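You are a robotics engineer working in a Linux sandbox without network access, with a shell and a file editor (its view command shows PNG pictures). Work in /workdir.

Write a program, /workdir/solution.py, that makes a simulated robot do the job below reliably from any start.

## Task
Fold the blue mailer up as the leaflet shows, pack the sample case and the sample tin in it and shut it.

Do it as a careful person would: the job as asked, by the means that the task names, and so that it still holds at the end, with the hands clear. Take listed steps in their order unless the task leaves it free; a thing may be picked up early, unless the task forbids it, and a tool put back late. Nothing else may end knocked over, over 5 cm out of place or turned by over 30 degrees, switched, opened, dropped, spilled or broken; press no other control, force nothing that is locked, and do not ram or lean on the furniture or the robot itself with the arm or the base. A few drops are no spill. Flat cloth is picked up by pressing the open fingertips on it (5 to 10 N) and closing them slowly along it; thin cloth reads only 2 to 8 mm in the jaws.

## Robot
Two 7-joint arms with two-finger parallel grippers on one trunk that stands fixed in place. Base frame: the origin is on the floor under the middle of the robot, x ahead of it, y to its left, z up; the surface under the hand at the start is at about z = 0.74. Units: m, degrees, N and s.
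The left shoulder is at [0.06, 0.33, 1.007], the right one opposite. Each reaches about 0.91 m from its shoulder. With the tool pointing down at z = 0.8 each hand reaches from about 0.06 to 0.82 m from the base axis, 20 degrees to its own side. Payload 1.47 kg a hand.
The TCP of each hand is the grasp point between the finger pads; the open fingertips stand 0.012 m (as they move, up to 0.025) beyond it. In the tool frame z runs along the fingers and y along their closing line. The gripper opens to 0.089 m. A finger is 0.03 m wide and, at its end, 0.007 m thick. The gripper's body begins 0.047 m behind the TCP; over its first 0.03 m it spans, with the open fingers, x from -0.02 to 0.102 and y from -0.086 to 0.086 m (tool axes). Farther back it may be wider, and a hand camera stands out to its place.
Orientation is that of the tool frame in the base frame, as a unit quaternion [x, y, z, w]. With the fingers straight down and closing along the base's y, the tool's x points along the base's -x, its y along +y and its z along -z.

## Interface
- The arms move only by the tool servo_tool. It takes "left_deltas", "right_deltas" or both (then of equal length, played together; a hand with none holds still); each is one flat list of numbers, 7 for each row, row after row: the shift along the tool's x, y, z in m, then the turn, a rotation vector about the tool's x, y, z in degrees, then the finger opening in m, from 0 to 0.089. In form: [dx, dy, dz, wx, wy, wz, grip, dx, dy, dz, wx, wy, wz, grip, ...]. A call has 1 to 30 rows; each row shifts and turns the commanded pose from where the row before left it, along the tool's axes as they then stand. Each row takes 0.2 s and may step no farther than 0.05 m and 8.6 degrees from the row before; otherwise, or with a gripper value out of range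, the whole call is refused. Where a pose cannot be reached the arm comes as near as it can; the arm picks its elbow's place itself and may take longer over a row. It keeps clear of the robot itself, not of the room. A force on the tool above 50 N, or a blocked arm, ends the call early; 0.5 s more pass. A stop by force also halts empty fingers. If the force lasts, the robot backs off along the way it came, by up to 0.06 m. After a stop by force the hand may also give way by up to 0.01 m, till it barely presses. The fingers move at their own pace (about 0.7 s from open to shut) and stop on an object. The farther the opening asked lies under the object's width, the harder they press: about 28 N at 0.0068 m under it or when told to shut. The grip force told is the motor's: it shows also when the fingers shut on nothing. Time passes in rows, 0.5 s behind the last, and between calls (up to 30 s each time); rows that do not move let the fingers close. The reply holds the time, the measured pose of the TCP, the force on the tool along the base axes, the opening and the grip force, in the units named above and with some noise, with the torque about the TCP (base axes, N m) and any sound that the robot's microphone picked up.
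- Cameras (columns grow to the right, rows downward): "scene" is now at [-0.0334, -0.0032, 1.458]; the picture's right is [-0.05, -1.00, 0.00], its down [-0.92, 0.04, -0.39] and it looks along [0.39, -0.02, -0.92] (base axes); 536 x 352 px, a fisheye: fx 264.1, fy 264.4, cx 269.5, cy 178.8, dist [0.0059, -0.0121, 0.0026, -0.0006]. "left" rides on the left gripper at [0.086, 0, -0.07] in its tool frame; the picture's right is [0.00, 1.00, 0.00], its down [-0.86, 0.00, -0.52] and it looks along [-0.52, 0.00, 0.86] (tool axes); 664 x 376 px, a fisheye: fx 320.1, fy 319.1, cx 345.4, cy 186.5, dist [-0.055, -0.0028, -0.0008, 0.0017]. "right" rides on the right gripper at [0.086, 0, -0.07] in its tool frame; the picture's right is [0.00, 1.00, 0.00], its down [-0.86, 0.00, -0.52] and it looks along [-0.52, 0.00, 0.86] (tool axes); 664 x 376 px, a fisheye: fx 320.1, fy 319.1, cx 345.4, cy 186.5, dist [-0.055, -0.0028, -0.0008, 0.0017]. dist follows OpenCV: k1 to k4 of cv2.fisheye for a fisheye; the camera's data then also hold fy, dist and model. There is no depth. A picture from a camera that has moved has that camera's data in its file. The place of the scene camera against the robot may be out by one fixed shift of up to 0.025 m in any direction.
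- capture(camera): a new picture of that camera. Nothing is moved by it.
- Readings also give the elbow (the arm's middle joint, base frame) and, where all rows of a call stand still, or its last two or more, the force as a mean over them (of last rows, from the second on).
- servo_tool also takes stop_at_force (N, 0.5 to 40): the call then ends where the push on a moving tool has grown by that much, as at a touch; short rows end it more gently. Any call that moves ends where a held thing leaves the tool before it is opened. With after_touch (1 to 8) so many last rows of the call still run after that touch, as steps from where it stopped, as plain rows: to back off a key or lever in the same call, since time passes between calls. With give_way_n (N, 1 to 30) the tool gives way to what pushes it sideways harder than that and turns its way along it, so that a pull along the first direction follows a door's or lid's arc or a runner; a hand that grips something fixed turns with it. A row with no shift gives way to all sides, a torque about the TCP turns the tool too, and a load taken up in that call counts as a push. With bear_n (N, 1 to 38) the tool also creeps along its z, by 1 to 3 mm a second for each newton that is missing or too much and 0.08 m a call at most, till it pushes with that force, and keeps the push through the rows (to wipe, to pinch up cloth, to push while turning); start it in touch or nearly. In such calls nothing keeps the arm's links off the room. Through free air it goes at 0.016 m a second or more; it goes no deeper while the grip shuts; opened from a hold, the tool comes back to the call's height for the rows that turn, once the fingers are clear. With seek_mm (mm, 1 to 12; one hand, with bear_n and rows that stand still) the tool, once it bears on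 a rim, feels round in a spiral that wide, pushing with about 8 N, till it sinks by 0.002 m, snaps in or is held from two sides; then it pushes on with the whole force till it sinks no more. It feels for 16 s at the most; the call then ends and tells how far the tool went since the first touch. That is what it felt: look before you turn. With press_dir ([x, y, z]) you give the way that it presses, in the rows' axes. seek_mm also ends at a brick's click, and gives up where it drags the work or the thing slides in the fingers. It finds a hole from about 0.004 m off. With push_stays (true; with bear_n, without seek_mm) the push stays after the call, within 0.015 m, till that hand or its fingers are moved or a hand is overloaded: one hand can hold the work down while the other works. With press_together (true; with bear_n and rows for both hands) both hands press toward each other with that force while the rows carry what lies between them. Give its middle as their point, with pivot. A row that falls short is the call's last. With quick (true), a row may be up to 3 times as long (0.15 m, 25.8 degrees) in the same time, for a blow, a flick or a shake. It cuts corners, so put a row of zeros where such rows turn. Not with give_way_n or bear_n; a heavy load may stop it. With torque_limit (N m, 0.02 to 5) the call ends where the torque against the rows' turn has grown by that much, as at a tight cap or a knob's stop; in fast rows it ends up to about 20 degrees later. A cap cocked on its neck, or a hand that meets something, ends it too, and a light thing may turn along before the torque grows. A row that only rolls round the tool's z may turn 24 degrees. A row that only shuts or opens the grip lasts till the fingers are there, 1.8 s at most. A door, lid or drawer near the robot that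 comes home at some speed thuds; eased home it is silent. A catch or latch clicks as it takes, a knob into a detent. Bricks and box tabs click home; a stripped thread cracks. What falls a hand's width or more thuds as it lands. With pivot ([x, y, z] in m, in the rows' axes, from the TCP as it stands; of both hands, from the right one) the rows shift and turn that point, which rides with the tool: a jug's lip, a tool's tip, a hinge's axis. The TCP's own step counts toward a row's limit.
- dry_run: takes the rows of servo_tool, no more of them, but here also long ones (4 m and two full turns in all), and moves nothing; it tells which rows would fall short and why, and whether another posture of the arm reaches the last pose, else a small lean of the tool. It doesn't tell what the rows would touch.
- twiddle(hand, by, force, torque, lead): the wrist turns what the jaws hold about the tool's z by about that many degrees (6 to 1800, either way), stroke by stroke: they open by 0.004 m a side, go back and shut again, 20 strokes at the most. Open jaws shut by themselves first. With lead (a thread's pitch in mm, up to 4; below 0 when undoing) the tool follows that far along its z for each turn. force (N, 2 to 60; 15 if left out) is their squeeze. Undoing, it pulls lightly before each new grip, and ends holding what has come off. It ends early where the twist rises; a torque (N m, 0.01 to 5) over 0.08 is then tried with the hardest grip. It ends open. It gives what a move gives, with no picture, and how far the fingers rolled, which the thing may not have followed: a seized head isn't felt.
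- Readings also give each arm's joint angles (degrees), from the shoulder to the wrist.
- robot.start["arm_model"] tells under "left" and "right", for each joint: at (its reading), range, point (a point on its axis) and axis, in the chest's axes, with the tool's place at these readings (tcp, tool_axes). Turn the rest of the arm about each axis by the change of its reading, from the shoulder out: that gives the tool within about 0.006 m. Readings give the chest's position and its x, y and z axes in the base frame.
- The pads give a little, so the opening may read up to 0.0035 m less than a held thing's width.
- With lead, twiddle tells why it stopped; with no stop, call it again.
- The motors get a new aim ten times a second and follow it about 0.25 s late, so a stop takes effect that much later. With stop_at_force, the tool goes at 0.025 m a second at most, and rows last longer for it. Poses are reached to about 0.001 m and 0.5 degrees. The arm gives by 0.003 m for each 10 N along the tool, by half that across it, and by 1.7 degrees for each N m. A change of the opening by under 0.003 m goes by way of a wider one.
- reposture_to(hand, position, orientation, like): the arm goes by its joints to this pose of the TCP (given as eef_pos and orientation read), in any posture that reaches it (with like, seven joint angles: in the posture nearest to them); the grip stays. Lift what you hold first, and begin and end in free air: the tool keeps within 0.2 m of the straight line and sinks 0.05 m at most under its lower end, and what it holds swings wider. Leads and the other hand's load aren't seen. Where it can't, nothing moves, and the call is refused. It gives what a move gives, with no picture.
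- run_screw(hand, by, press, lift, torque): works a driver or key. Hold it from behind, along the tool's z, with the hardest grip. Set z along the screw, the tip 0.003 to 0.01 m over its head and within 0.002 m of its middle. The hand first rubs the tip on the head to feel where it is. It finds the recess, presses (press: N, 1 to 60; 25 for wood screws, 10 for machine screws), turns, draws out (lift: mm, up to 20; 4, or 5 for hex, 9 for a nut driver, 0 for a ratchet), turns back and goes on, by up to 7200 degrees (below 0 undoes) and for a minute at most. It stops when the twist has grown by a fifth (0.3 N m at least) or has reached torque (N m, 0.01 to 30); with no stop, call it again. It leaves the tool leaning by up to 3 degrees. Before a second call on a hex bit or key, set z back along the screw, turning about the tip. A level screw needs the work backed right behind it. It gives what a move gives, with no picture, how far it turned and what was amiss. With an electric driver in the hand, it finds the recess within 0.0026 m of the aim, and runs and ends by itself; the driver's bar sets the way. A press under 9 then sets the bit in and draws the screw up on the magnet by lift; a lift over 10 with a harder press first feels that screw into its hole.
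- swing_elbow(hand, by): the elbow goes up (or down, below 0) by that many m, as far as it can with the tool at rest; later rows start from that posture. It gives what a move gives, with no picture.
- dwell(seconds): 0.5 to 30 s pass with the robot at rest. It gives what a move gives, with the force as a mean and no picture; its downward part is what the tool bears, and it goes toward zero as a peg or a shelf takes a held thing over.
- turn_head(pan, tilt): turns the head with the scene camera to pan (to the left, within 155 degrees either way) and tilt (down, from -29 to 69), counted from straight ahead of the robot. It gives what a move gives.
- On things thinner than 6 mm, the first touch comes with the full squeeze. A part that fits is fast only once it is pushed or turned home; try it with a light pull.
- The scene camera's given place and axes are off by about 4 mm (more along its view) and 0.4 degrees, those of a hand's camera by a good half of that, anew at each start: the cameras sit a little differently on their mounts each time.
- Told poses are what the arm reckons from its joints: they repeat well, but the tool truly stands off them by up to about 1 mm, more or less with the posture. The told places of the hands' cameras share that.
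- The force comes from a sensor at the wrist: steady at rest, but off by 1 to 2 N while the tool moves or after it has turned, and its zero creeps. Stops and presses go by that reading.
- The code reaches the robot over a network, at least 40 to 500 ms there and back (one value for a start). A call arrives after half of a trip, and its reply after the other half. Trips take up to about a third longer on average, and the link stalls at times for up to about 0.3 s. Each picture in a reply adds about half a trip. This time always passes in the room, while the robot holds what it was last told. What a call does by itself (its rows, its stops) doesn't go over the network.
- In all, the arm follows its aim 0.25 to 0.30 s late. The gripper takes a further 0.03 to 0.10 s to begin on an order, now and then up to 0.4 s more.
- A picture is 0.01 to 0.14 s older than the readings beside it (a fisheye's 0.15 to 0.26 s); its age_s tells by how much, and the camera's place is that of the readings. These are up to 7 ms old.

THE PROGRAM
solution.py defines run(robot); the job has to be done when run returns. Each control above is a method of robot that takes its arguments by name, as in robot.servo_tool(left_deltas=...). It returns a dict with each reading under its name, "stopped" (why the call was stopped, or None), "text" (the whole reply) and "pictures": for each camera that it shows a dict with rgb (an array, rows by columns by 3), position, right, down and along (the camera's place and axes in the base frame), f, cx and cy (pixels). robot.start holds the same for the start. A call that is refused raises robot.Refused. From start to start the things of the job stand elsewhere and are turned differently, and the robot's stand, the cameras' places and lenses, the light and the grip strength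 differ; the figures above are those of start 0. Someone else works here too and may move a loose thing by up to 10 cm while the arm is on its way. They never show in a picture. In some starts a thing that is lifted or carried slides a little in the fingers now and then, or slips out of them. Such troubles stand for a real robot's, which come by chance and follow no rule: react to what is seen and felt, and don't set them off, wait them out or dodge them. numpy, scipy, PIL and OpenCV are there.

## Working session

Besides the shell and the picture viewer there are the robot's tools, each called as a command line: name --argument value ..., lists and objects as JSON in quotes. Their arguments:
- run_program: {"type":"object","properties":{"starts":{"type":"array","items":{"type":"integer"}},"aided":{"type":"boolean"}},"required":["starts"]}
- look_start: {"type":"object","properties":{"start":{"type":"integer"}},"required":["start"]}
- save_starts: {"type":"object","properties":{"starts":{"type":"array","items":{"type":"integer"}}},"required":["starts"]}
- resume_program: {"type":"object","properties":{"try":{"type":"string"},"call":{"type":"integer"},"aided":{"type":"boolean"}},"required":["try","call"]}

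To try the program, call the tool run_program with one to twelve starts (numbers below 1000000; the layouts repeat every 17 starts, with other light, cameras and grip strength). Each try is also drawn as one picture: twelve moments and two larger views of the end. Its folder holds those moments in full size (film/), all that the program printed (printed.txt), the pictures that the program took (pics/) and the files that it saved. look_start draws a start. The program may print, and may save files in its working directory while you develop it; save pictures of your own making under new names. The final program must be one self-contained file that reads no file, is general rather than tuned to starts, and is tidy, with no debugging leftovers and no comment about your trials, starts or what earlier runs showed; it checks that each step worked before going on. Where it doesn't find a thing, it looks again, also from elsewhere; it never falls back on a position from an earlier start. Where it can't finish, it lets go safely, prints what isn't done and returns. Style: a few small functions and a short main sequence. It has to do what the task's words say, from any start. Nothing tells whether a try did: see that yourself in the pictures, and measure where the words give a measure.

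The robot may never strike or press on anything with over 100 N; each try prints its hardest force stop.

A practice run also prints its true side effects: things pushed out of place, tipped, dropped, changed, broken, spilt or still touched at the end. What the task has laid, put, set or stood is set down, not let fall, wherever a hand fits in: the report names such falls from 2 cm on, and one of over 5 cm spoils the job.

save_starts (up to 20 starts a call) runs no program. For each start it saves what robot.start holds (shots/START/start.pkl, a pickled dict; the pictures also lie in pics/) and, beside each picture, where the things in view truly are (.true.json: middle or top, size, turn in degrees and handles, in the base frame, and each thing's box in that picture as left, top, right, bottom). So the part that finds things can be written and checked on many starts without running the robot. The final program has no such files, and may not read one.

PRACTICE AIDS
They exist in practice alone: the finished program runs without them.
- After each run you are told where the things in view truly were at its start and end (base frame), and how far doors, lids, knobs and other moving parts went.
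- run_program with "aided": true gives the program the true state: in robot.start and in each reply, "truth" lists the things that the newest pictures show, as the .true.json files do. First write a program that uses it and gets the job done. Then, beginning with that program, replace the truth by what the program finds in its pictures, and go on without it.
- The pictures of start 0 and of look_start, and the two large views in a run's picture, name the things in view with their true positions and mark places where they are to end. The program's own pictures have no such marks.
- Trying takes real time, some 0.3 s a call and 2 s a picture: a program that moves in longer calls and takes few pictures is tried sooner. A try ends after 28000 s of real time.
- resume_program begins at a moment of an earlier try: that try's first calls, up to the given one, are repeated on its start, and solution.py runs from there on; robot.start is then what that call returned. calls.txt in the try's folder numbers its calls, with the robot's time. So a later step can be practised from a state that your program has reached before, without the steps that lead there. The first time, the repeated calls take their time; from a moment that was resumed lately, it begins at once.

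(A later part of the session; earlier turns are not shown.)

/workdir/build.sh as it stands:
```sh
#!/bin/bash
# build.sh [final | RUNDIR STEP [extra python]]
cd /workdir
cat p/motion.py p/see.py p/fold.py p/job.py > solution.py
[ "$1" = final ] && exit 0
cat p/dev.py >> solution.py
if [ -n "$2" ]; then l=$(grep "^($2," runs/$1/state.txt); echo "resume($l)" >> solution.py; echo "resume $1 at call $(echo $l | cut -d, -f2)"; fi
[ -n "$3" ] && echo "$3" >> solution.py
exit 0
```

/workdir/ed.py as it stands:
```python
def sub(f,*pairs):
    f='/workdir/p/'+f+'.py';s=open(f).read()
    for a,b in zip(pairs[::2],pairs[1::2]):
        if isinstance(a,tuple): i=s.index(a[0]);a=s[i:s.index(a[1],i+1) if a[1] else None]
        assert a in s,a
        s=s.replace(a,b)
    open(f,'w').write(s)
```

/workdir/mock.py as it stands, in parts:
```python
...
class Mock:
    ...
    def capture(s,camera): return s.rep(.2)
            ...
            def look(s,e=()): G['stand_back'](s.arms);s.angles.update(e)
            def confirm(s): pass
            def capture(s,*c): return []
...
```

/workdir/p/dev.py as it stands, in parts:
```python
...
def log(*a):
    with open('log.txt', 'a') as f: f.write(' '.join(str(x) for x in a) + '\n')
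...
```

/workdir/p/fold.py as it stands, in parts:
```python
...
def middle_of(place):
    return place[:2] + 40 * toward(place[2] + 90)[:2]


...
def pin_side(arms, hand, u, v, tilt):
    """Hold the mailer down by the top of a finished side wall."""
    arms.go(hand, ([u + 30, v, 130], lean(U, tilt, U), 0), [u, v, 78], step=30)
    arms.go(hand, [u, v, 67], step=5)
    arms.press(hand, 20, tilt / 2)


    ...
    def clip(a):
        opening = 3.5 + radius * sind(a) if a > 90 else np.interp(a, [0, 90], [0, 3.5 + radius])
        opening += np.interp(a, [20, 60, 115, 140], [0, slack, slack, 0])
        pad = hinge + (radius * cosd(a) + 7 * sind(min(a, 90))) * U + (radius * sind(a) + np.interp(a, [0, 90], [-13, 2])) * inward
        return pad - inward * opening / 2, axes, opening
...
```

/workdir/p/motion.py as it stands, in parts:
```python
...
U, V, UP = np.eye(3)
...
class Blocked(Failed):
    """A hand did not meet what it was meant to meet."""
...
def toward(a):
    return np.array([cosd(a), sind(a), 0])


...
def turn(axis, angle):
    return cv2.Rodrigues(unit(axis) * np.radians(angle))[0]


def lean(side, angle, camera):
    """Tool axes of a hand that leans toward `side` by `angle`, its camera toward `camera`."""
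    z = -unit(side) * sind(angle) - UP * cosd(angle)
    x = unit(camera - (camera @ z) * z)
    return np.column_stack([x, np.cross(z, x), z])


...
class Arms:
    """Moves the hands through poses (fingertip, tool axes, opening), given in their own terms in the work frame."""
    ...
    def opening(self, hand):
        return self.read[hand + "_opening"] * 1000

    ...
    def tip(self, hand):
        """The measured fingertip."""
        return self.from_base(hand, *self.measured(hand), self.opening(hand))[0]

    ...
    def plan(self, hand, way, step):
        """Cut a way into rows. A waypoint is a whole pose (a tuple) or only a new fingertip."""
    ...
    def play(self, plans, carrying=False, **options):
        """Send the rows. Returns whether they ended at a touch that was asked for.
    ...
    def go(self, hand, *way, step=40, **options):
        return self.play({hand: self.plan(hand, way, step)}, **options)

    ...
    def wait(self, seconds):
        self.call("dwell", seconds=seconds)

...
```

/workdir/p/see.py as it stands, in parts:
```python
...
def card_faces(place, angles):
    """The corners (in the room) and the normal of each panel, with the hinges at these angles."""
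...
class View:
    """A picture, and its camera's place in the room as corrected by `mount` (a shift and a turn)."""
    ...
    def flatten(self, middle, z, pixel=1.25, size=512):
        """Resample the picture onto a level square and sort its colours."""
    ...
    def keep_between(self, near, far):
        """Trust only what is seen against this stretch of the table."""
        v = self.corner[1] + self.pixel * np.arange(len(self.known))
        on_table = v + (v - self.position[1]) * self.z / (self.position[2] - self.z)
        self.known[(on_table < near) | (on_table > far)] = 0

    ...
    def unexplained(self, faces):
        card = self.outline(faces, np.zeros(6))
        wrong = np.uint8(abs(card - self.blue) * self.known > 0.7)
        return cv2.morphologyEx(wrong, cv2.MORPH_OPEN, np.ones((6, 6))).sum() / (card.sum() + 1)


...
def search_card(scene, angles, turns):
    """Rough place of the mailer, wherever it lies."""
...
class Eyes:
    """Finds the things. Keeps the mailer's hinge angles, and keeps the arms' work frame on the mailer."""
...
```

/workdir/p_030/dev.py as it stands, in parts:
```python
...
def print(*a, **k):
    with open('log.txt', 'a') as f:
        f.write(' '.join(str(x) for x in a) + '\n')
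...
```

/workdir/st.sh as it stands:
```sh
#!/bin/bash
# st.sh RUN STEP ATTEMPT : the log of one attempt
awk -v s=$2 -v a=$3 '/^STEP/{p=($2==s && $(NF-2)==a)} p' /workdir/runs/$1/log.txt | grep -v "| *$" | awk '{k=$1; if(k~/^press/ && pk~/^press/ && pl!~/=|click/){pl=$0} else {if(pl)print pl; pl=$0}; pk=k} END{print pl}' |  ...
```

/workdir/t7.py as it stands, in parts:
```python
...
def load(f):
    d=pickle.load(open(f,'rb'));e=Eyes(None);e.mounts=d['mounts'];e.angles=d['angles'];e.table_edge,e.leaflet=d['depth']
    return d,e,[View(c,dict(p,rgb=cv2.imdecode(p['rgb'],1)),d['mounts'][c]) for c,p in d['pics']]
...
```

```bash
cd /workdir && for s in 1 8 10 13; do ls runs/038_start$s/film | tr '\n' ' '; echo; done; grep -E "#(337|345) " runs/038_start1/log.txt | cut -c1-40;  grep -E "#(346|353) " runs/038_start8/log.txt | cut -c1-40; grep -E "#(319|326) " runs/038_start10/log.txt | cut -c1-40; grep -E "#(345|352|378|386) " runs/038_start13/log.txt | cut -c1-40; ./st.sh 038_start13 14 1 | grep -v -E "^(press|pin)" | sed -n '4,20p'
```

```text
00_0s.png 01_80s.png 02_197s.png 03_342s.png 04_497s.png 05_607s.png 06_760s.png 07_922s.png 08_1033s.png 09_1115s.png 10_1212s.png 11_1269s.png 
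00_0s.png 01_108s.png 02_187s.png 03_380s.png 04_548s.png 05_667s.png 06_823s.png 07_953s.png 08_1062s.png 09_1173s.png 10_1244s.png 11_1327s.png 
00_0s.png 01_70s.png 02_170s.png 03_300s.png 04_464s.png 05_577s.png 06_741s.png 07_894s.png 08_986s.png 09_1063s.png 10_1131s.png 11_1168s.png 
00_0s.png 01_47s.png 02_130s.png 03_181s.png 04_255s.png 05_361s.png 06_489s.png 07_558s.png 08_641s.png 09_703s.png 10_839s.png 11_861s.png 
  roll_side:680 #337 t772 L 86,4,45 F6,3
  roll_side:687 #345 t823 L 88,2,31 F1,-
  roll_side:680 #346 t772 L 80,3,49 F4,-
  roll_side:683 #353 t792 L 82,4,32 F-13
  roll_side:680 #319 t777 L 62,1,3 F0,1,
  roll_side:683 #326 t798 L 59,-0,3 F-4,
  roll_side:680 #345 t735 L 61,3,3 F0,-1
  roll_side:683 #352 t754 L 57,2,2 F-4,-
  roll_side:680 #378 t805 L 60,4,2 F0,0,
  roll_side:687 #386 t825 L 58,4,3 F-2,2
roll_side #378 L 60,4,2 F0,0,21 g0 R 82,1,45 F3,-2,15 g27 | 1,1,-0 ro=90 rt=39 ri=106 
roll_side #379 L 60,4,2 F-0,1,21 g0 R 81,4,36 F5,-4,28 g30 | 1,1,-0 rbe=90 ri=110 
roll_side #380 L 60,4,2 F-1,1,21 g0 R 82,4,36 F-7,0,18 g30 | 1,1,-0 ri=112 
roll_side #381 L 60,4,2 F-1,0,22 g0 R 82,4,36 F-8,1,16 g30 | 2,1,-0 rt=37 
roll_side #382 L 60,4,2 F-0,1,21 g0 R 82,4,35 F-8,2,16 g29 | 2,1,-0 
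roll_side #383 L 59,4,2 F-1,0,22 g0 R 82,4,36 F-7,1,18 g29 | 2,1,-0 
roll_side #384 L 59,4,2 F-1,0,22 g0 R 82,4,36 F-11,3,15 g29 | 2,1,-0 
roll_side #385 L 59,4,2 F-2,1,21 g0 R 83,4,36 F-10,4,14 g29 | 2,1,-0 
roll_side #386 L 58,4,3 F-2,2,0 g0 R 85,3,37 F3,-2,11 g32 | 6,2,-0 lo=40 rt=34 
! 386 roll_side stopped in row 4 (left hand): the force on the tool passed its limit at 50 N (the readings
take_stock #387 L 59,4,3 F-3,3,-1 g0 R 85,3,36 F3,-1,9 g32 | 6,2,-0 rt=36 
EXC Blocked('stopped in row 4 (left hand): the force on the tool passed its limit at 50 N (the readings are from after the stop); the commanded pose i
LOOK #394 140,523,3 bad0.567 3s front=110 lid=-42 tuck=-10 lbe=88 lo=56 lt=-7 li=3 rbe=106 rw=33 ERR -56.1,0.2,-9.5 front+27 lid-6 tuck-10 lfe+5 lo+17
LOOK #399 217,787,91 bad0.145 2s back=59 front=62 lid=-20 lw=37 lo=69 ERR 91.6,33.0,160.2 back-10 front-21 lid+16 lbe+7 lfe+5 lw+21 lo+29 lt+8 li-8 rb
LOOK #406 -24,924,15 bad0.177 1s  ERR -177.0,269.0,1.7 lbe+5 lfe+5 lt+4 rbe+6 ro-38 rt+29 ri-84
```

```bash
cd /workdir && python3 -c "
from PIL import Image
im=Image.open('runs/038_start13/film.png'); print(im.size); im.crop((0,400,1280,1000)).save('/tmp/m.png')"
```

```text
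(1280, 1000)
```

View /tmp/m.png

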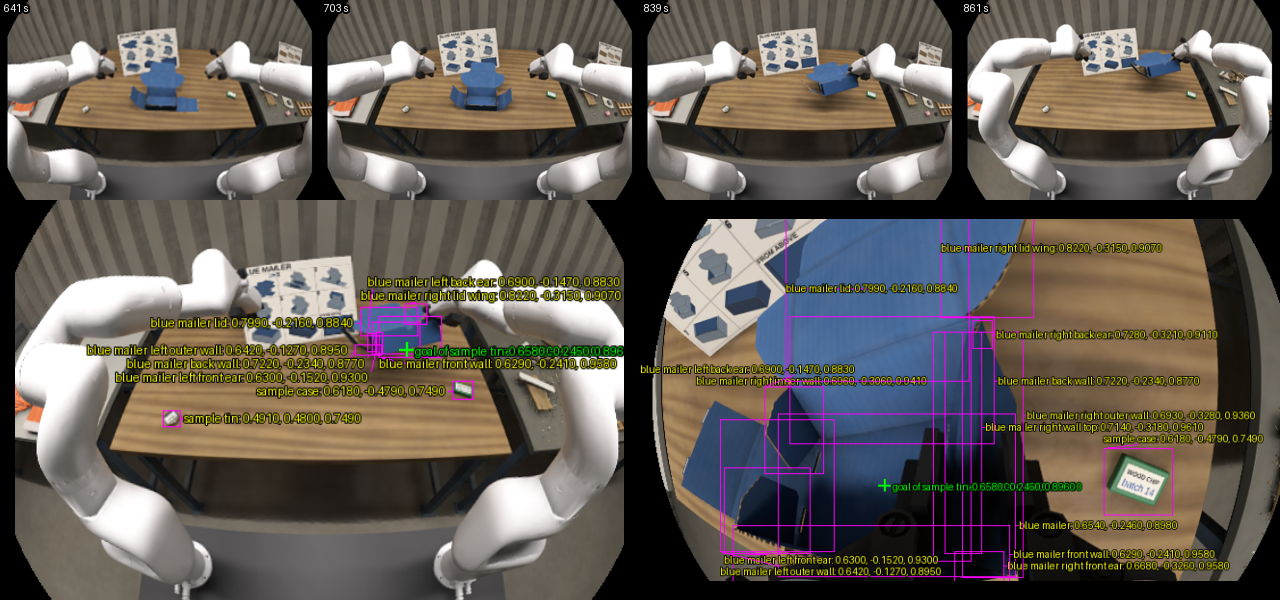

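```bash
cd /workdir && python3 -c "
import pickle,cv2,numpy as np
L=pickle.load(open('runs/038_start13/look394.pkl','rb'))
im={c:cv2.imdecode(p['rgb'],1) for c,p in L['pics']}
g=lambda a:np.uint8(255*(a/255.)**.5)
a=cv2.resize(g(im['right'][136:376,200:480]),None,fx=2,fy=2,interpolation=cv2.INTER_CUBIC)
L=pickle.load(open('runs/038_start13/look399.pkl','rb'))
im={c:cv2.imdecode(p['rgb'],1) for c,p in L['pics']}
b=cv2.resize(g(im['left']),(848,480))
cv2.imwrite('/tmp/m.png',np.hstack([a,b])[...,::-1])"
```

```text
(no output)
```

View /tmp/m.png

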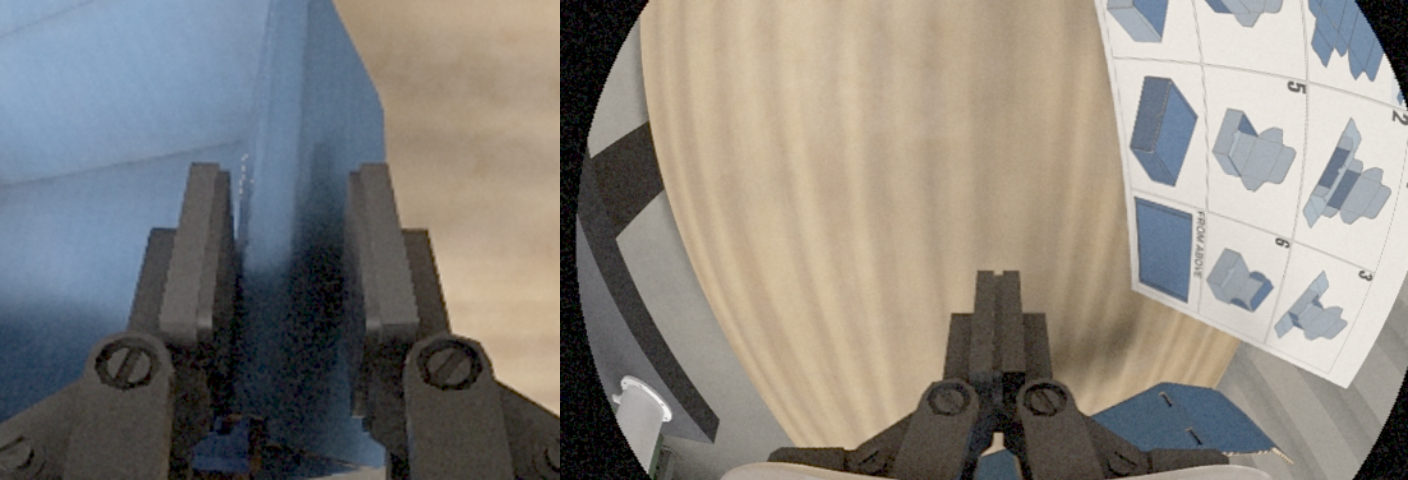

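```bash
cd /workdir && cat > /tmp/x.py <<'EOF'
def run(robot):
    arms = Arms(robot); eyes = Eyes(arms); hand='right'
    def outer(u, z, tilt, opening):
        axes = turn(U, 20 * (1 - tilt / 70)) @ lean(U, tilt, V)
        return np.array([u, 0, z]) - axes[:, 1] * opening / 2, axes, opening
    way = (125, 40, 50, 55), (100, 58, 50, 30), (98, 60, 35, 27), (96.5, 61, 20, 25), (96, 58, 0, 25), (96, 19, 0, 26)
    rows = arms.plan(hand, [outer(*w) for w in way], 6)
    arms.play({hand: rows[:30]}); a=eyes.capture('right')[0].picture['rgb']
    arms.play({hand: rows[30:]}); b=eyes.capture('right')[0].picture['rgb']
    g=lambda a:cv2.resize(np.uint8(255*(a[136:376,200:480]/255.)**.5),None,fx=2,fy=2,interpolation=cv2.INTER_CUBIC)
    cv2.imwrite('m.png',np.hstack([g(a),g(b)])[...,::-1])
EOF
./build.sh 038_start10 14 "$(cat /tmp/x.py)"
```

```text
resume 038_start10 at call  304
```

resume_program --try "038_start10" --call 318 --aided true

```text
start 10: the program ran to its end; ended at 783 s after 6 calls; force stops 0; side effects: sample mailer is still touched; sample mailer right side is still touched; sample mailer right inner is still touched; picture: runs/039_start10/film.png
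truly, at the start (base frame, m): blue mailer middle [0.562, -0.114, 0.741], turned 154.0 degrees; sample case middle [0.492, -0.48, 0.749], turned 8.0 degrees; blue mailer inside top [0.56, -0.117, 0.743], turned 154.0 degrees; sample tin middle [0.683, 0.192, 0.749], turned -119.0 degrees; blue mailer right lid wing middle [0.393, -0.22, 0.741], turned to 0.0 degrees (shut 90.0, open 0.0); blue mailer lid middle [0.488, -0.266, 0.741], turned to -0.0 degrees (shut 90.0, open 0.0); blue mailer right back ear middle [0.423, -0.14, 0.741], turned to 0.0 degrees (shut 90.0, open 0.0); blue mailer tuck flap middle [0.453, -0.338, 0.741], turned to -0.0 degrees (shut 90.0, open 0.0); blue mailer back wall middle [0.525, -0.191, 0.741], turned to -0.0 degrees (shut 90.0, open 0.0); blue mailer right outer wall middle [0.449, -0.059, 0.741], turned to -0.0 degrees (shut 90.0, open 0.0); blue mailer right wall top middle [0.418, -0.044, 0.741], turned to 0.0 degrees (shut 90.0, open 0.0); blue mailer left lid wing middle [0.583, -0.312, 0.741], turned to 0.0 degrees (shut 90.0, open 0.0); blue mailer right inner wall middle [0.387, -0.029, 0.741], turned to 0.0 degrees (shut 90.0, open 0.0); blue mailer left back ear middle [0.628, -0.239, 0.741], turned to 0.0 degrees (shut 90.0, open 0.0); blue mailer right front ear middle [0.496, 0.012, 0.741], turned to -0.0 degrees (shut 90.0, open 0.0); blue mailer front wall middle [0.599, -0.037, 0.741], turned to 0.0 degrees (shut 90.0, open 0.0)
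truly, at the end (base frame, m): blue mailer middle [0.528, 0.0, 0.741], turned -91.0 degrees; blue mailer inside top [0.532, 0.0, 0.743], turned -91.0 degrees; sample tin middle [0.622, 0.48, 0.749], turned -119.0 degrees; blue mailer right wall top middle [0.527, -0.091, 0.804], turned to 98.2 degrees (shut 90.0, open 0.0); blue mailer right inner wall middle [0.527, -0.077, 0.774], turned to 62.7 degrees (shut 90.0, open 0.0); blue mailer right outer wall middle [0.527, -0.094, 0.773], turned to 89.1 degrees (shut 90.0, open 0.0); blue mailer right back ear middle [0.558, -0.09, 0.772], turned to 89.4 degrees (shut 90.0, open 0.0); blue mailer right front ear middle [0.497, -0.09, 0.772], turned to 89.4 degrees (shut 90.0, open 0.0); blue mailer left back ear middle [0.56, 0.089, 0.772], turned to 92.3 degrees (shut 90.0, open 0.0); blue mailer left front ear middle [0.498, 0.089, 0.772], turned to 92.7 degrees (shut 90.0, open 0.0); blue mailer left outer wall middle [0.529, 0.118, 0.762], turned to 40.6 degrees (shut 90.0, open 0.0); blue mailer back wall middle [0.583, 0.0, 0.773], turned to 88.6 degrees (shut 90.0, open 0.0); blue mailer front wall middle [0.474, 0.001, 0.773], turned to 89.5 degrees (shut 90.0, open 0.0); blue mailer left wall top middle [0.529, 0.144, 0.785], turned to 1.2 degrees (shut 90.0, open 0.0); blue mailer right lid wing middle [0.609, -0.105, 0.85], turned to 18.0 degrees (shut 90.0, open 0.0); blue mailer left inner wall middle [0.529, 0.16, 0.815], turned to 22.7 degrees (shut 90.0, open 0.0)
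truly, parts that move: blue mailer right lid wing turns from 90 (shut) to 0 (open) degrees: 0 at the start, 0 to 38.9 on the way, 18 at the end; blue mailer lid turns from 90 (shut) to 0 (open) degrees: -0 at the start, -67.1 to 5.7 on the way, -36.6 at the end; blue mailer right back ear turns from 90 (shut) to 0 (open) degrees: 0 at the start, -68.2 to 154.9 on the way, 89.4 at the end; blue mailer tuck flap turns from 90 (shut) to 0 (open) degrees: -0 at the start, -0 to -0 on the way, 0 at the end; blue mailer back wall turns from 90 (shut) to 0 (open) degrees: -0 at the start, -0 to 157.9 on the way, 88.6 at the end; blue mailer right outer wall turns from 90 (shut) to 0 (open) degrees: -0 at the start, -0.1 to 90.1 on the way, 89.1 at the end; blue mailer right wall top turns from 90 (shut) to 0 (open) degrees: 0 at the start, -0.6 to 99.7 on the way, 98.2 at the end; blue mailer left lid wing turns from 90 (shut) to 0 (open) degrees: 0 at the start, 0 to 42 on the way, 16.9 at the end
```

```bash
cd /workdir; cat runs/039_start10/log.txt | sed -E 's/^  //; s/:[0-9]+ #/ #/; s/ t[0-9]+//' | cut -c1-140
```

```text
run #305 L 62,1,3 F-0,1,21 g0 R 78,5,44 F-2,2,20 g40 | -2,-0,0 lfe=93 lt=1 rbe=90 rfe=90 ro=90 rt=100 ri=59 
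run #308 L 62,1,3 F-0,0,21 g0 R 78,9,34 F-3,10,16 g44 | -1,-1,-0 ri=63 
```

View /workdir/runs/039_start10/m.png

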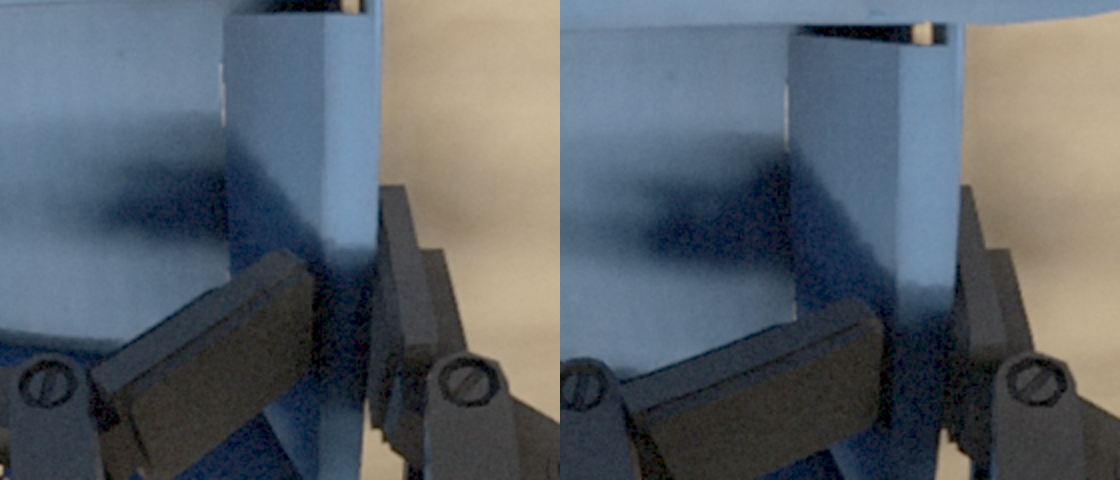

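```bash
cd /workdir; ./st.sh 038_start12 6 0 | grep -v -E "^(pin)" | tail -n +2 | cut -c1-110; grep "^(6," runs/038_start12/state.txt | sed -E 's/.*\]\}, //'; grep -A8 "crease_front" runs/038_start2/log.txt | head -2 | cut -c1-120; ./st.sh 038_start8 19 0; ./st.sh 038_start8 19 1;  ./st.sh 038_start8 19 2; ./st.sh 038_start9 1 0; ./st.sh 038_start9 22 0 | grep -v -E "^(pin|press)"
```

```text
press #121 L 43,29,4 F2,-1,23 g52 | -0,1,0 
crease_front_wall #124 L 44,29,4 F2,-0,22 g52 R 65,-137,-31 F-1,0,0 g0 | -0,1,0 
crease_front_wall #125 L 44,32,4 F1,3,20 g52 R 65,-93,35 F-0,0,-1 g0 | 1,6,2 back=87 front=2 
crease_front_wall #126 L 43,32,4 F1,3,20 g52 R 65,-13,24 F0,0,-0 g0 | 1,6,2 
crease_front_wall #127 L 43,32,4 F1,3,20 g52 R 65,-13,24 F-0,0,-0 g0 | 2,6,2 
crease_front_wall #128 L 43,32,4 F1,3,20 g52 R 140,-26,150 F-0,1,-1 g0 | 2,6,2 
! 129 stand_back stopped in row 3 (left hand): the held thing left the tool; the commanded pose is now the 
LOOK #136 3,410,3 bad0.000 2s front=21 lfe=-6 rfe=-9 ERR 0.7,-0.2,-0.0 front+19 lfe-6 rfe-9
319.0, 763.0, {'left': 480.0, 'right': 480.0})
  crease_front_wall:633 #123 t250 L 45,27,5 F2,-2,22 g52 R 65,-138,-29 F-1,1,-0 g0 | 2,1,0 
  crease_front_wall:634 #124 t255 L 45,27,5 F2,-1,21 g52 R 66,-95,35 F0,-2,-3 g0 | 3,3,1 front=58 
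STEP 19 pack the case 0 #467
match case left 0.71 477,545,0
match case right 0.93 483,545,0
match case right 0.92 484,544,0
put_in_box #477 R 301,-7,19 F0,-0,-1 g45 | 1,-1,-0 
put_in_box #478 R 230,-15,19 F0,0,-0 g45 | 1,-1,-0 
put_in_box #481 R 169,-16,76 F-1,0,1 g35 | 1,-1,-0 
! 481 put_in_box stopped in row 7 (right hand): the held thing left the tool; the commanded pose is now the
take_stock #482 R 170,-16,76 F0,-0,0 g35 | 1,-1,-0 
EXC Blocked('stopped in row 7 (right hand): the held thing left the tool; the commanded pose is now the measured one')
LOOK #488 -13,501,3 bad0.007 2s  ERR -1.0,0.5,0.4 lfe+7 lt-4 li+4 rt-4 ri+4
STEP 19 pack the case 1 #488
match case left 0.60 201,497,72
match case right 0.47 205,495,66
match case right 0.89 206,496,66
LOOK #509 -13,501,3 bad0.010 2s  ERR -0.9,1.1,0.3 tuck-4 lfe+8 lt-4 li+4 rt-4 ri+4
match case left 0.53 469,487,162
match case right 0.88 481,497,72
STEP 19 pack the case 2 #513
match case left 0.52 475,497,78
match case right 0.89 481,497,72
match case right 0.89 480,496,72
put_in_box #523 R 230,-15,21 F0,0,0 g45 | 1,-1,-0 
put_in_box #526 R 30,-0,49 F-0,0,0 g45 | 1,-1,-0 
set_down #527 R 31,-0,21 F-0,-0,-1 g45 | 1,-1,-0 
set_down #528 R 30,1,4 F-0,0,0 g45 | 1,-1,-1 
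take_stock #529 R 31,0,5 F-1,-0,1 g45 | 2,-2,-0 
set_jaws #530 R 31,1,5 F-1,-0,3 g52 | 3,-1,-0 
set_down #531 R 32,-0,93 F0,-0,-0 g52 | 3,-1,-0 
LOOK #538 -10,500,3 bad0.005 2s  ERR -0.2,-0.3,0.1 lfe+8 lt-4 li+4 rt-5 ri+4
match case left 0.74 21,501,93
match case right 0.89 15,501,90
STEP 1 move the case out of the way 0 #24
match case left 0.56 283,497,156
match case right 0.93 289,497,153
match case right 0.91 288,498,153
! 34 put_aside stopped in row 19 (right hand): the held thing left the tool; the commanded pose is now th
EXC Blocked('stopped in row 19 (right hand): the held thing left the tool; the commanded pose is now the measured one')
LOOK #40 94,476,119 bad0.000 2s  ERR 1.1,-0.5,-0.0 
STEP 22 shut the lid 0 #545
tuck_lid_in #555 L 96,2,63 F4,-1,18 g0 R -0,-11,161 F-2,0,-1 g55 | -1,1,-0 
tuck_lid_in #556 L 96,2,63 F3,-0,17 g0 R -0,-16,80 F-2,-3,1 g59 | -1,1,0 lid=64 tuck=112 
tuck_lid_in #557 L 96,2,63 F3,-1,17 g0 R 1,-30,86 F-1,3,1 g80 | -1,1,0 lid=67 tuck=104 
tuck_lid_in #558 L 96,2,63 F3,-1,17 g0 R 0,-28,79 F0,6,7 g82 | -1,1,0 lid=78 tuck=99 lw=110 
insist #559 L 97,2,63 F4,-1,18 g0 R -0,-28,72 F-1,7,6 g84 | -0,-0,-0 lid=80 
tuck_lid_in #560 L 97,2,63 F4,-1,17 g0 R 1,-32,68 F-1,4,3 g83 | -0,-0,-0 tuck=97 lw=107 
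tuck_lid_in #561 L 97,2,63 F3,-1,17 g0 R 1,-34,94 F-1,1,-2 g80 | -0,-0,-0 
stand_back #562 |  lw=98 
LOOK #566 11,480,1 bad0.000 2s lid=81 tuck=100
```

```bash
cd /workdir && cat > e_.py <<'EOF'
from ed import sub
sub('fold',
'(100, 58, 50, 30), (98, 60, 35, 27), (96.5, 61, 20, 25), (96, 58, 0, 25), (96, 19, 0, 26)',
'(101, 55, 52, 32), (97, 33, 55, 42), (96.5, 33, 45, 35), (96.5, 39, 22, 26), (96, 36, 0, 26), (96, 19, 0, 26)',
'''    arms.go(hand, *[clip(a) for a in range(150, 79, -10)], clip(80)[0] + [60, 0, 20], step=15)
''', '''    squaring = 3 * inward + 10 * UP
    way_out = [(tip + squaring, axes, opening) for tip, _, opening in map(clip, range(140, 79, -10))]
    arms.go(hand, clip(150), *way_out, clip(80)[0] + [60, 0, 20], step=15)
''',
'''    def leaning(tilt):
        return lean(-V, tilt, toward(20))
''', '''    """Lift the front wall by its edge, which juts out over the table's, and press it over onto the base."""
    slant = np.interp(arms.place[1], [355, 420], [17, 24])
    def leaning(tilt):
        return lean(-V, tilt, toward(20))
''',
'lean(-V, 17, U) @', 'lean(-V, slant, U) @', 'leaning(17)', 'leaning(slant)')
sub('job', 'pin_side(arms, "left", 100, 0, 23)', 'pin_side(arms, "left", 104, 0, 23)',
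'''    eyes.look({f"{hand} {wall} ear": 90})
    return eyes.angles[f"{hand} {wall} ear"] > 75''', '''    eyes.look({f"{hand} {wall} ear": 90, wall: 90})
    return eyes.angles[f"{hand} {wall} ear"] > 75 and eyes.angles[wall] > 86 - 2 * attempt''')
EOF
python3 e_.py; ls runs/038_start10/pics | sed -n '1,6p'; cat runs/038_start10/pics/$(ls runs/038_start10/pics | grep scene.json | tail -1) | tr -d ' \n' | cut -c1-400; echo; sed -n 440,446p runs/038_start10/calls.txt | cut -c1-150; ls runs/038_start10/pics | tail -5
```

```text
000_left.json
000_left.png
000_right.json
000_right.png
000_scene.json
000_scene.png
{"position":[-0.0108,0.0001,1.4787],"right":[0.0006,-1.0,0.0],"down":[-0.7888,-0.0004,-0.6146],"along":[0.6146,0.0003,-0.7888],"f":264.1,"cx":269.5,"cy":178.8,"fy":264.4,"dist":[0.0059,-0.0121,0.0026,-0.0006],"model":"fisheye","age_s":0.22}

440 1049.0 s servo_tool
441 1050.5 s dwell
442 1050.9 s capture
443 1058.0 s servo_tool
444 1059.7 s servo_tool
445 1061.2 s dwell
446 1061.6 s capture
541_left.png
542_right.json
542_right.png
543_scene.json
543_scene.png
```

```bash
cd /workdir && cat > t9.py <<'EOF'
"""how well confirm() tells a moved mailer from one in place"""
import sys,glob,json,pickle,re,numpy as np
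from PIL import Image
exec(''.join(open(f'/workdir/p/{f}.py').read() for f in('motion','see','fold','job')))
rng=np.random.default_rng(0);R=[]
for d in sorted(glob.glob(f'/workdir/runs/{sys.argv[1]}_*')):
    P=sorted(glob.glob(d+'/pics/*.png'))[3:]
    caps=[int(l.split()[0]) for l in open(d+'/calls.txt') if 'capture' in l or 'turn_head' in l]
    if len(caps)!=len(P): caps=[int(l.split()[0]) for l in open(d+'/calls.txt') if 'capture' in l]
    Ls=[pickle.load(open(f,'rb')) for f in sorted(glob.glob(d+'/look*.pkl'))]
    for c,f in zip(caps[::-1],P[::-1]):
        if 'scene' not in f or c-1 in caps or c<Ls[0]['call']: continue
        L=[l for l in Ls if l['call']<c][-1];x=L['x']
        pic=json.load(open(f[:-3]+'json'));pic['rgb']=np.array(Image.open(f).convert('RGB'))
        row=[]
        for s in(0,20,40,80):
            p=x[:3]+s*toward(rng.uniform(0,360))
            v=View('scene',pic,L['mounts']['scene']).flatten(middle_of(p),30);v.keep_between(*L['depth'])
            row.append(v.unexplained(card_faces(p,x[3:])))
        R.append(row)
        if row[0]>.02: print(d[-8:],c,f[-13:],np.round(row,3))
R=np.array(R);print(len(R));print(np.percentile(R,[0,5,25,50,95,100],axis=0).round(3))
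EOF
python3 t9.py 038
```

```text
_start10 495 537_scene.png [0.041 0.129 0.257 0.389]
_start10 477 519_scene.png [0.039 0.106 0.201 0.441]
_start10 459 501_scene.png [0.043 0.112 0.238 0.413]
_start10 442 484_scene.png [0.039 0.129 0.221 0.425]
_start10 416 458_scene.png [0.051 0.129 0.227 0.406]
_start10 172 205_scene.png [0.03  0.107 0.2   0.366]
_start12 442 481_scene.png [0.037 0.055 0.124 0.404]
_start12 416 455_scene.png [0.038 0.082 0.117 0.402]
178
[[0.    0.015 0.074 0.154]
 [0.    0.045 0.116 0.252]
 [0.    0.067 0.166 0.328]
 [0.    0.086 0.204 0.386]
 [0.016 0.176 0.351 0.75 ]
 [0.051 0.26  0.505 1.122]]
```

```bash
cd /workdir && cat > e_.py <<'EOF'
from ed import sub
sub('see', ('        seen = search_card(*self.capture("scene")', '            raise Blocked("the mailer has moved")'),
'''        view = self.capture("scene")[0].flatten(middle_of(self.arms.place), 30)
        view.keep_between(self.table_edge, self.leaflet)
        if view.unexplained(card_faces(self.arms.place, self.angles.values())) > 0.1:
''')
EOF
python3 e_.py; cat > /tmp/x.py <<'EOF'
def run(robot):
    arms = Arms(robot); eyes = Eyes(arms); hand='right' if arms.tip('left')[2] < 10 else 'left'
    def outer(u, z, tilt, opening):
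        axes = turn(U, 20 * (1 - tilt / 70)) @ lean(U, tilt, V)
        return np.array([u, 0, z]) - axes[:, 1] * opening / 2, axes, opening
    if hand == 'left':
        arms.go(hand, outer(270, 100, 50, 55), outer(265, 28, 50, 55))
        arms.go(hand, outer(190, 28, 50, 55), step=12)
    way = (125, 40, 50, 55), (101, 55, 52, 32), (97, 33, 55, 42), (96.5, 33, 45, 35), (96.5, 39, 22, 26), (96, 36, 0, 26), (96, 19, 0, 26)
    rows = arms.plan(hand, [outer(*w) for w in way], 6)
    arms.play({hand: rows[:10]})
    for i in range(10, len(rows), 2): arms.play({hand: rows[i:i+2]}); log('   cmd g', round(rows[i:i+2][-1][2]))
EOF
./build.sh 038_start10 14 "$(cat /tmp/x.py)"
```

```text
resume 038_start10 at call  304
```

resume_program --try "038_start10" --call 318 --aided true

```text
start 10: the program ran to its end; ended at 789 s after 12 calls; force stops 0; side effects: sample mailer is still touched; sample mailer right inner is still touched; picture: runs/040_start10/film.png
truly, at the start (base frame, m): blue mailer middle [0.562, -0.114, 0.741], turned 154.0 degrees; sample case middle [0.492, -0.48, 0.749], turned 8.0 degrees; blue mailer inside top [0.56, -0.117, 0.743], turned 154.0 degrees; sample tin middle [0.683, 0.192, 0.749], turned -119.0 degrees; blue mailer right lid wing middle [0.393, -0.22, 0.741], turned to 0.0 degrees (shut 90.0, open 0.0); blue mailer lid middle [0.488, -0.266, 0.741], turned to -0.0 degrees (shut 90.0, open 0.0); blue mailer right back ear middle [0.423, -0.14, 0.741], turned to 0.0 degrees (shut 90.0, open 0.0); blue mailer tuck flap middle [0.453, -0.338, 0.741], turned to -0.0 degrees (shut 90.0, open 0.0); blue mailer back wall middle [0.525, -0.191, 0.741], turned to -0.0 degrees (shut 90.0, open 0.0); blue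 mailer right outer wall middle [0.449, -0.059, 0.741], turned to -0.0 degrees (shut 90.0, open 0.0); blue mailer right wall top middle [0.418, -0.044, 0.741], turned to 0.0 degrees (shut 90.0, open 0.0); blue mailer left lid wing middle [0.583, -0.312, 0.741], turned to 0.0 degrees (shut 90.0, open 0.0); blue mailer right inner wall middle [0.387, -0.029, 0.741], turned to 0.0 degrees (shut 90.0, open 0.0); blue mailer left back ear middle [0.628, -0.239, 0.741], turned to 0.0 degrees (shut 90.0, open 0.0); blue mailer right front ear middle [0.496, 0.012, 0.741], turned to -0.0 degrees (shut 90.0, open 0.0); blue mailer front wall middle [0.599, -0.037, 0.741], turned to 0.0 degrees (shut 90.0, open 0.0)
truly, at the end (base frame, m): blue mailer middle [0.528, 0.001, 0.741], turned -90.0 degrees; blue mailer inside top [0.532, 0.0, 0.743], turned -90.0 degrees; sample tin middle [0.622, 0.48, 0.749], turned -119.0 degrees; blue mailer right inner wall middle [0.528, -0.076, 0.774], turned to 63.1 degrees (shut 90.0, open 0.0); blue mailer right outer wall middle [0.528, -0.093, 0.773], turned to 89.1 degrees (shut 90.0, open 0.0); blue mailer right wall top middle [0.528, -0.09, 0.804], turned to 98.0 degrees (shut 90.0, open 0.0); blue mailer right front ear middle [0.497, -0.089, 0.772], turned to 89.4 degrees (shut 90.0, open 0.0); blue mailer right back ear middle [0.559, -0.09, 0.772], turned to 89.4 degrees (shut 90.0, open 0.0); blue mailer left back ear middle [0.56, 0.089, 0.772], turned to 92.3 degrees (shut 90.0, open 0.0); blue mailer left front ear middle [0.498, 0.089, 0.772], turned to 92.7 degrees (shut 90.0, open 0.0); blue mailer left outer wall middle [0.529, 0.118, 0.762], turned to 40.6 degrees (shut 90.0, open 0.0); blue mailer back wall middle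 [0.583, 0.0, 0.773], turned to 88.6 degrees (shut 90.0, open 0.0); blue mailer front wall middle [0.474, 0.001, 0.773], turned to 89.5 degrees (shut 90.0, open 0.0); blue mailer left wall top middle [0.529, 0.144, 0.785], turned to 1.2 degrees (shut 90.0, open 0.0); blue mailer left inner wall middle [0.529, 0.16, 0.815], turned to 22.7 degrees (shut 90.0, open 0.0); blue mailer right lid wing middle [0.61, -0.104, 0.85], turned to 18.0 degrees (shut 90.0, open 0.0)
truly, parts that move: blue mailer right lid wing turns from 90 (shut) to 0 (open) degrees: 0 at the start, 0 to 18 on the way, 18 at the end; blue mailer lid turns from 90 (shut) to 0 (open) degrees: -0 at the start, -0 to -0 on the way, -0 at the end; blue mailer right back ear turns from 90 (shut) to 0 (open) degrees: 0 at the start, 0 to 90.1 on the way, 89.4 at the end; blue mailer tuck flap turns from 90 (shut) to 0 (open) degrees: -0 at the start, -0 to -0 on the way, -0 at the end; blue mailer back wall turns from 90 (shut) to 0 (open) degrees: -0 at the start, -0 to 88.9 on the way, 88.6 at the end; blue mailer right outer wall turns from 90 (shut) to 0 (open) degrees: -0 at the start, -0 to 90.4 on the way, 89.1 at the end; blue mailer right wall top turns from 90 (shut) to 0 (open) degrees: 0 at the start, 0 to 98.3 on the way, 98 at the end; blue mailer left lid wing turns from 90 (shut) to 0 (open) degrees: 0 at the start, 0 to 0 on the way, 0 at the end
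```

```bash
cd /workdir && cat runs/040_start10/log.txt | tr '\n' ' ' | sed 's/  run:/\n/g' | sed -E 's/^[0-9]+ #[0-9]+ t[0-9]+ L [^ ]+ [^ ]+ g0//' | cut -c1-140; ./build.sh 035_start5 15 "$(cat /tmp/x.py)"
```

```text
 R 114,-2,60 F2,-0,-0 g54 | -2,-1,-0 lfe=93 lt=1 rbe=89 rfe=90 ro=87 rt=2 ri=19  
 R 103,-1,63 F3,-1,0 g48 | -2,-1,-0 ro=90 rt=6 ri=23     cmd g 47 
 R 93,-1,68 F4,-2,3 g33 | -2,-0,0 rt=12 ri=30     cmd g 32 
 R 90,-0,62 F5,-2,5 g39 | -2,-0,0 rt=31 ri=36     cmd g 37 
 R 87,0,53 F3,0,3 g43 | -2,-0,0 rt=56 ri=32     cmd g 42 
 R 84,0,47 F1,0,3 g36 | -2,-0,0 rt=88     cmd g 35 
 R 84,-1,46 F-1,0,3 g31 | -2,-0,0 ro=88 rt=98 ri=34     cmd g 30 
 R 82,-1,44 F-3,0,1 g26 | -2,-0,0 ri=44     cmd g 26 
 R 83,-0,41 F-1,-0,2 g26 | -2,-0,0 ri=52     cmd g 26 
 R 82,-0,36 F-2,-0,0 g26 | -2,-0,0 ri=57     cmd g 26 
 R 82,1,26 F-2,0,3 g26 | -2,-0,0 li=23 ri=63     cmd g 26 
 R 81,1,22 F-3,-0,4 g27 | -2,-0,0     cmd g 26 
resume 035_start5 at call  321
```

resume_program --try "035_start5" --call 331 --aided true

```text
start 5: the program ran to its end; ended at 704 s after 14 calls; force stops 0; side effects: sample mailer right roll is still touched; sample mailer left side is still touched; sample mailer left inner is still touched; picture: runs/041_start5/film.png
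truly, at the start (base frame, m): blue mailer middle [0.574, -0.057, 0.741], turned -73.0 degrees; sample case middle [0.767, -0.424, 0.749], turned -123.0 degrees; blue mailer inside top [0.578, -0.056, 0.743], turned -73.0 degrees; sample tin middle [0.767, 0.364, 0.749], turned -154.0 degrees
truly, at the end (base frame, m): blue mailer middle [0.554, 0.001, 0.741], turned -88.0 degrees; sample case middle [0.62, -0.48, 0.749], turned -123.0 degrees; blue mailer inside top [0.558, 0.001, 0.743], turned -88.0 degrees; sample tin middle [0.621, 0.48, 0.749], turned -154.0 degrees; blue mailer left inner wall middle [0.551, 0.077, 0.774], turned to 61.8 degrees (shut 90.0, open 0.0); blue mailer left outer wall middle [0.551, 0.094, 0.773], turned to 89.6 degrees (shut 90.0, open 0.0); blue mailer left wall top middle [0.551, 0.091, 0.804], turned to 98.5 degrees (shut 90.0, open 0.0); blue mailer right wall top middle [0.557, -0.089, 0.804], turned to 93.8 degrees (shut 90.0, open 0.0); blue mailer left front ear middle [0.52, 0.09, 0.772], turned to 89.6 degrees (shut 90.0, open 0.0); blue mailer left back ear middle [0.581, 0.092, 0.772], turned to 89.5 degrees (shut 90.0, open 0.0); blue mailer right outer wall middle [0.557, -0.092, 0.773], turned to 90.4 degrees (shut 90.0, open 0.0); blue mailer right inner wall middle [0.557, -0.085, 0.773], turned to 85.6 degrees (shut 90.0, open 0.0); blue mailer right back ear middle [0.587, -0.088, 0.772], turned to 90.1 degrees (shut 90.0, open 0.0); blue mailer right front ear middle [0.526, -0.09, 0.772], turned to 90.1 degrees (shut 90.0, open 0.0); blue mailer right lid wing middle [0.638, -0.101, 0.851], turned to 18.1 degrees (shut 90.0, open 0.0); blue mailer front wall middle [0.499, -0.001, 0.773], turned to 88.1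 degrees (shut 90.0, open 0.0)
truly, parts that move: blue mailer right wall top turns from 90 (shut) to 0 (open) degrees: 93.7 at the start, 93.7 to 93.8 on the way, 93.8 at the end; blue mailer right outer wall turns from 90 (shut) to 0 (open) degrees: 90.4 at the start, 90.4 to 90.4 on the way, 90.4 at the end; blue mailer right inner wall turns from 90 (shut) to 0 (open) degrees: 85.6 at the start, 85.6 to 85.6 on the way, 85.6 at the end; blue mailer right back ear turns from 90 (shut) to 0 (open) degrees: 90 at the start, 90 to 90.1 on the way, 90.1 at the end; blue mailer right front ear turns from 90 (shut) to 0 (open) degrees: 90 at the start, 90 to 90.1 on the way, 90.1 at the end; blue mailer right lid wing turns from 90 (shut) to 0 (open) degrees: 18.1 at the start, 18.1 to 18.1 on the way, 18.1 at the end; blue mailer back wall turns from 90 (shut) to 0 (open) degrees: 88.8 at the start, 88.8 to 88.8 on the way, 88.8 at the end; blue mailer front wall turns from 90 (shut) to 0 (open) degrees: 88.1 at the start, 88.1 to 88.1 on the way, 88.1 at the end
```

```bash
cd /workdir && cat runs/041_start5/log.txt | tr '\n' ' ' | sed 's/  run:/\n/g' | sed -E 's/^[0-9]+ #[0-9]+ t[0-9]+//; s/R [^ ]+ [^ ]+ g0//' | cut -c1-140
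```

```text
 L 248,-2,49 F1,0,0 g55  | -2,-1,-0 lt=1 li=24 rw=18 rt=94 ri=86  
 L 173,-3,49 F1,0,0 g55  | -2,-1,-0 lfe=92 lo=49  
 L 119,-3,58 F2,1,0 g55  | -2,-1,-0 lo=86  
 L 109,-2,61 F2,1,0 g55  | -2,-1,-0 lo=90 lt=5 li=27     cmd g 55 
 L 99,-2,65 F4,-1,2 g40  | -2,-1,-0 lt=10 li=37     cmd g 40 
 L 92,-1,65 F4,-1,4 g35  | -2,-1,-0 lt=18 li=46     cmd g 34 
 L 88,-0,57 F3,0,4 g40  | -2,-1,-0 lt=35     cmd g 40 
 L 84,-1,50 F1,1,4 g39  | -2,-1,-0 lt=59     cmd g 38 
 L 84,-1,45 F0,0,3 g33  | -2,-1,-0 lt=82     cmd g 33 
 L 85,-1,44 F-0,1,1 g29  | -2,-1,-0 lbe=91 lo=88 lt=92 li=45     cmd g 28 
 L 85,-1,42 F1,-2,2 g26  | -2,-1,-0 lfe=89 lt=98     cmd g 26 
 L 84,-0,38 F1,-1,3 g26  | -2,-1,-0 li=51     cmd g 26 
 L 84,-0,31 F1,0,3 g26  | -2,-1,-0 li=57     cmd g 26 
 L 84,0,20 F2,-0,4 g27  | -2,-1,-0 li=62     cmd g 26 
```

```bash
cd /workdir && cat > e_.py <<'EOF'
from ed import sub
sub('fold', ('    way = (125, 40, 50, 55)', '    return flat'), '''    way = ((125, 40, 50, 55), (101, 55, 52, 32), (97, 33, 55, 42), (96.5, 33, 45, 35), (96.5, 39, 22, 26),
           (96, 36, 0, 26), (96, 19, 0, 26))
    arms.go(hand, *[outer(*w) for w in way], step=6)
    for middle in (91, 93, 95):
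        if 12 < arms.opening(hand) < 32:
            arms.go(hand, *[outer(middle + min(5, g / 2), 22 - g / 8, 0, g) for g in (22, 22, 16, 12, 8, 4, 0)])
            arms.wait(3)
    flat = arms.opening(hand) <= 12
    arms.go(hand, outer(108, 22, 0, 50), outer(108, 90, 0, 50), step=20)
''',
'''    """Roll a side wall over the ears and pinch it flat. Returns whether its two layers came together."""''',
'''    """Roll a side wall over the ears and pinch it flat. Returns whether its two layers came together.

    The inner finger pushes close to the wall's top, so that both creases there bend, and with its pad, because an
    open finger curls up under a load on its end.
    """''')
EOF
python3 e_.py; python3 mock.py 9 12 2>&1 | cut -c1-130 | grep -v -E "fold_ear|find_mailer|front_wall"; ./build.sh
```

```text
The mailer is folded, packed and shut.
mock ok 9 269 calls 885 s
The mailer is folded, packed and shut.
mock ok 12 255 calls 834 s
```

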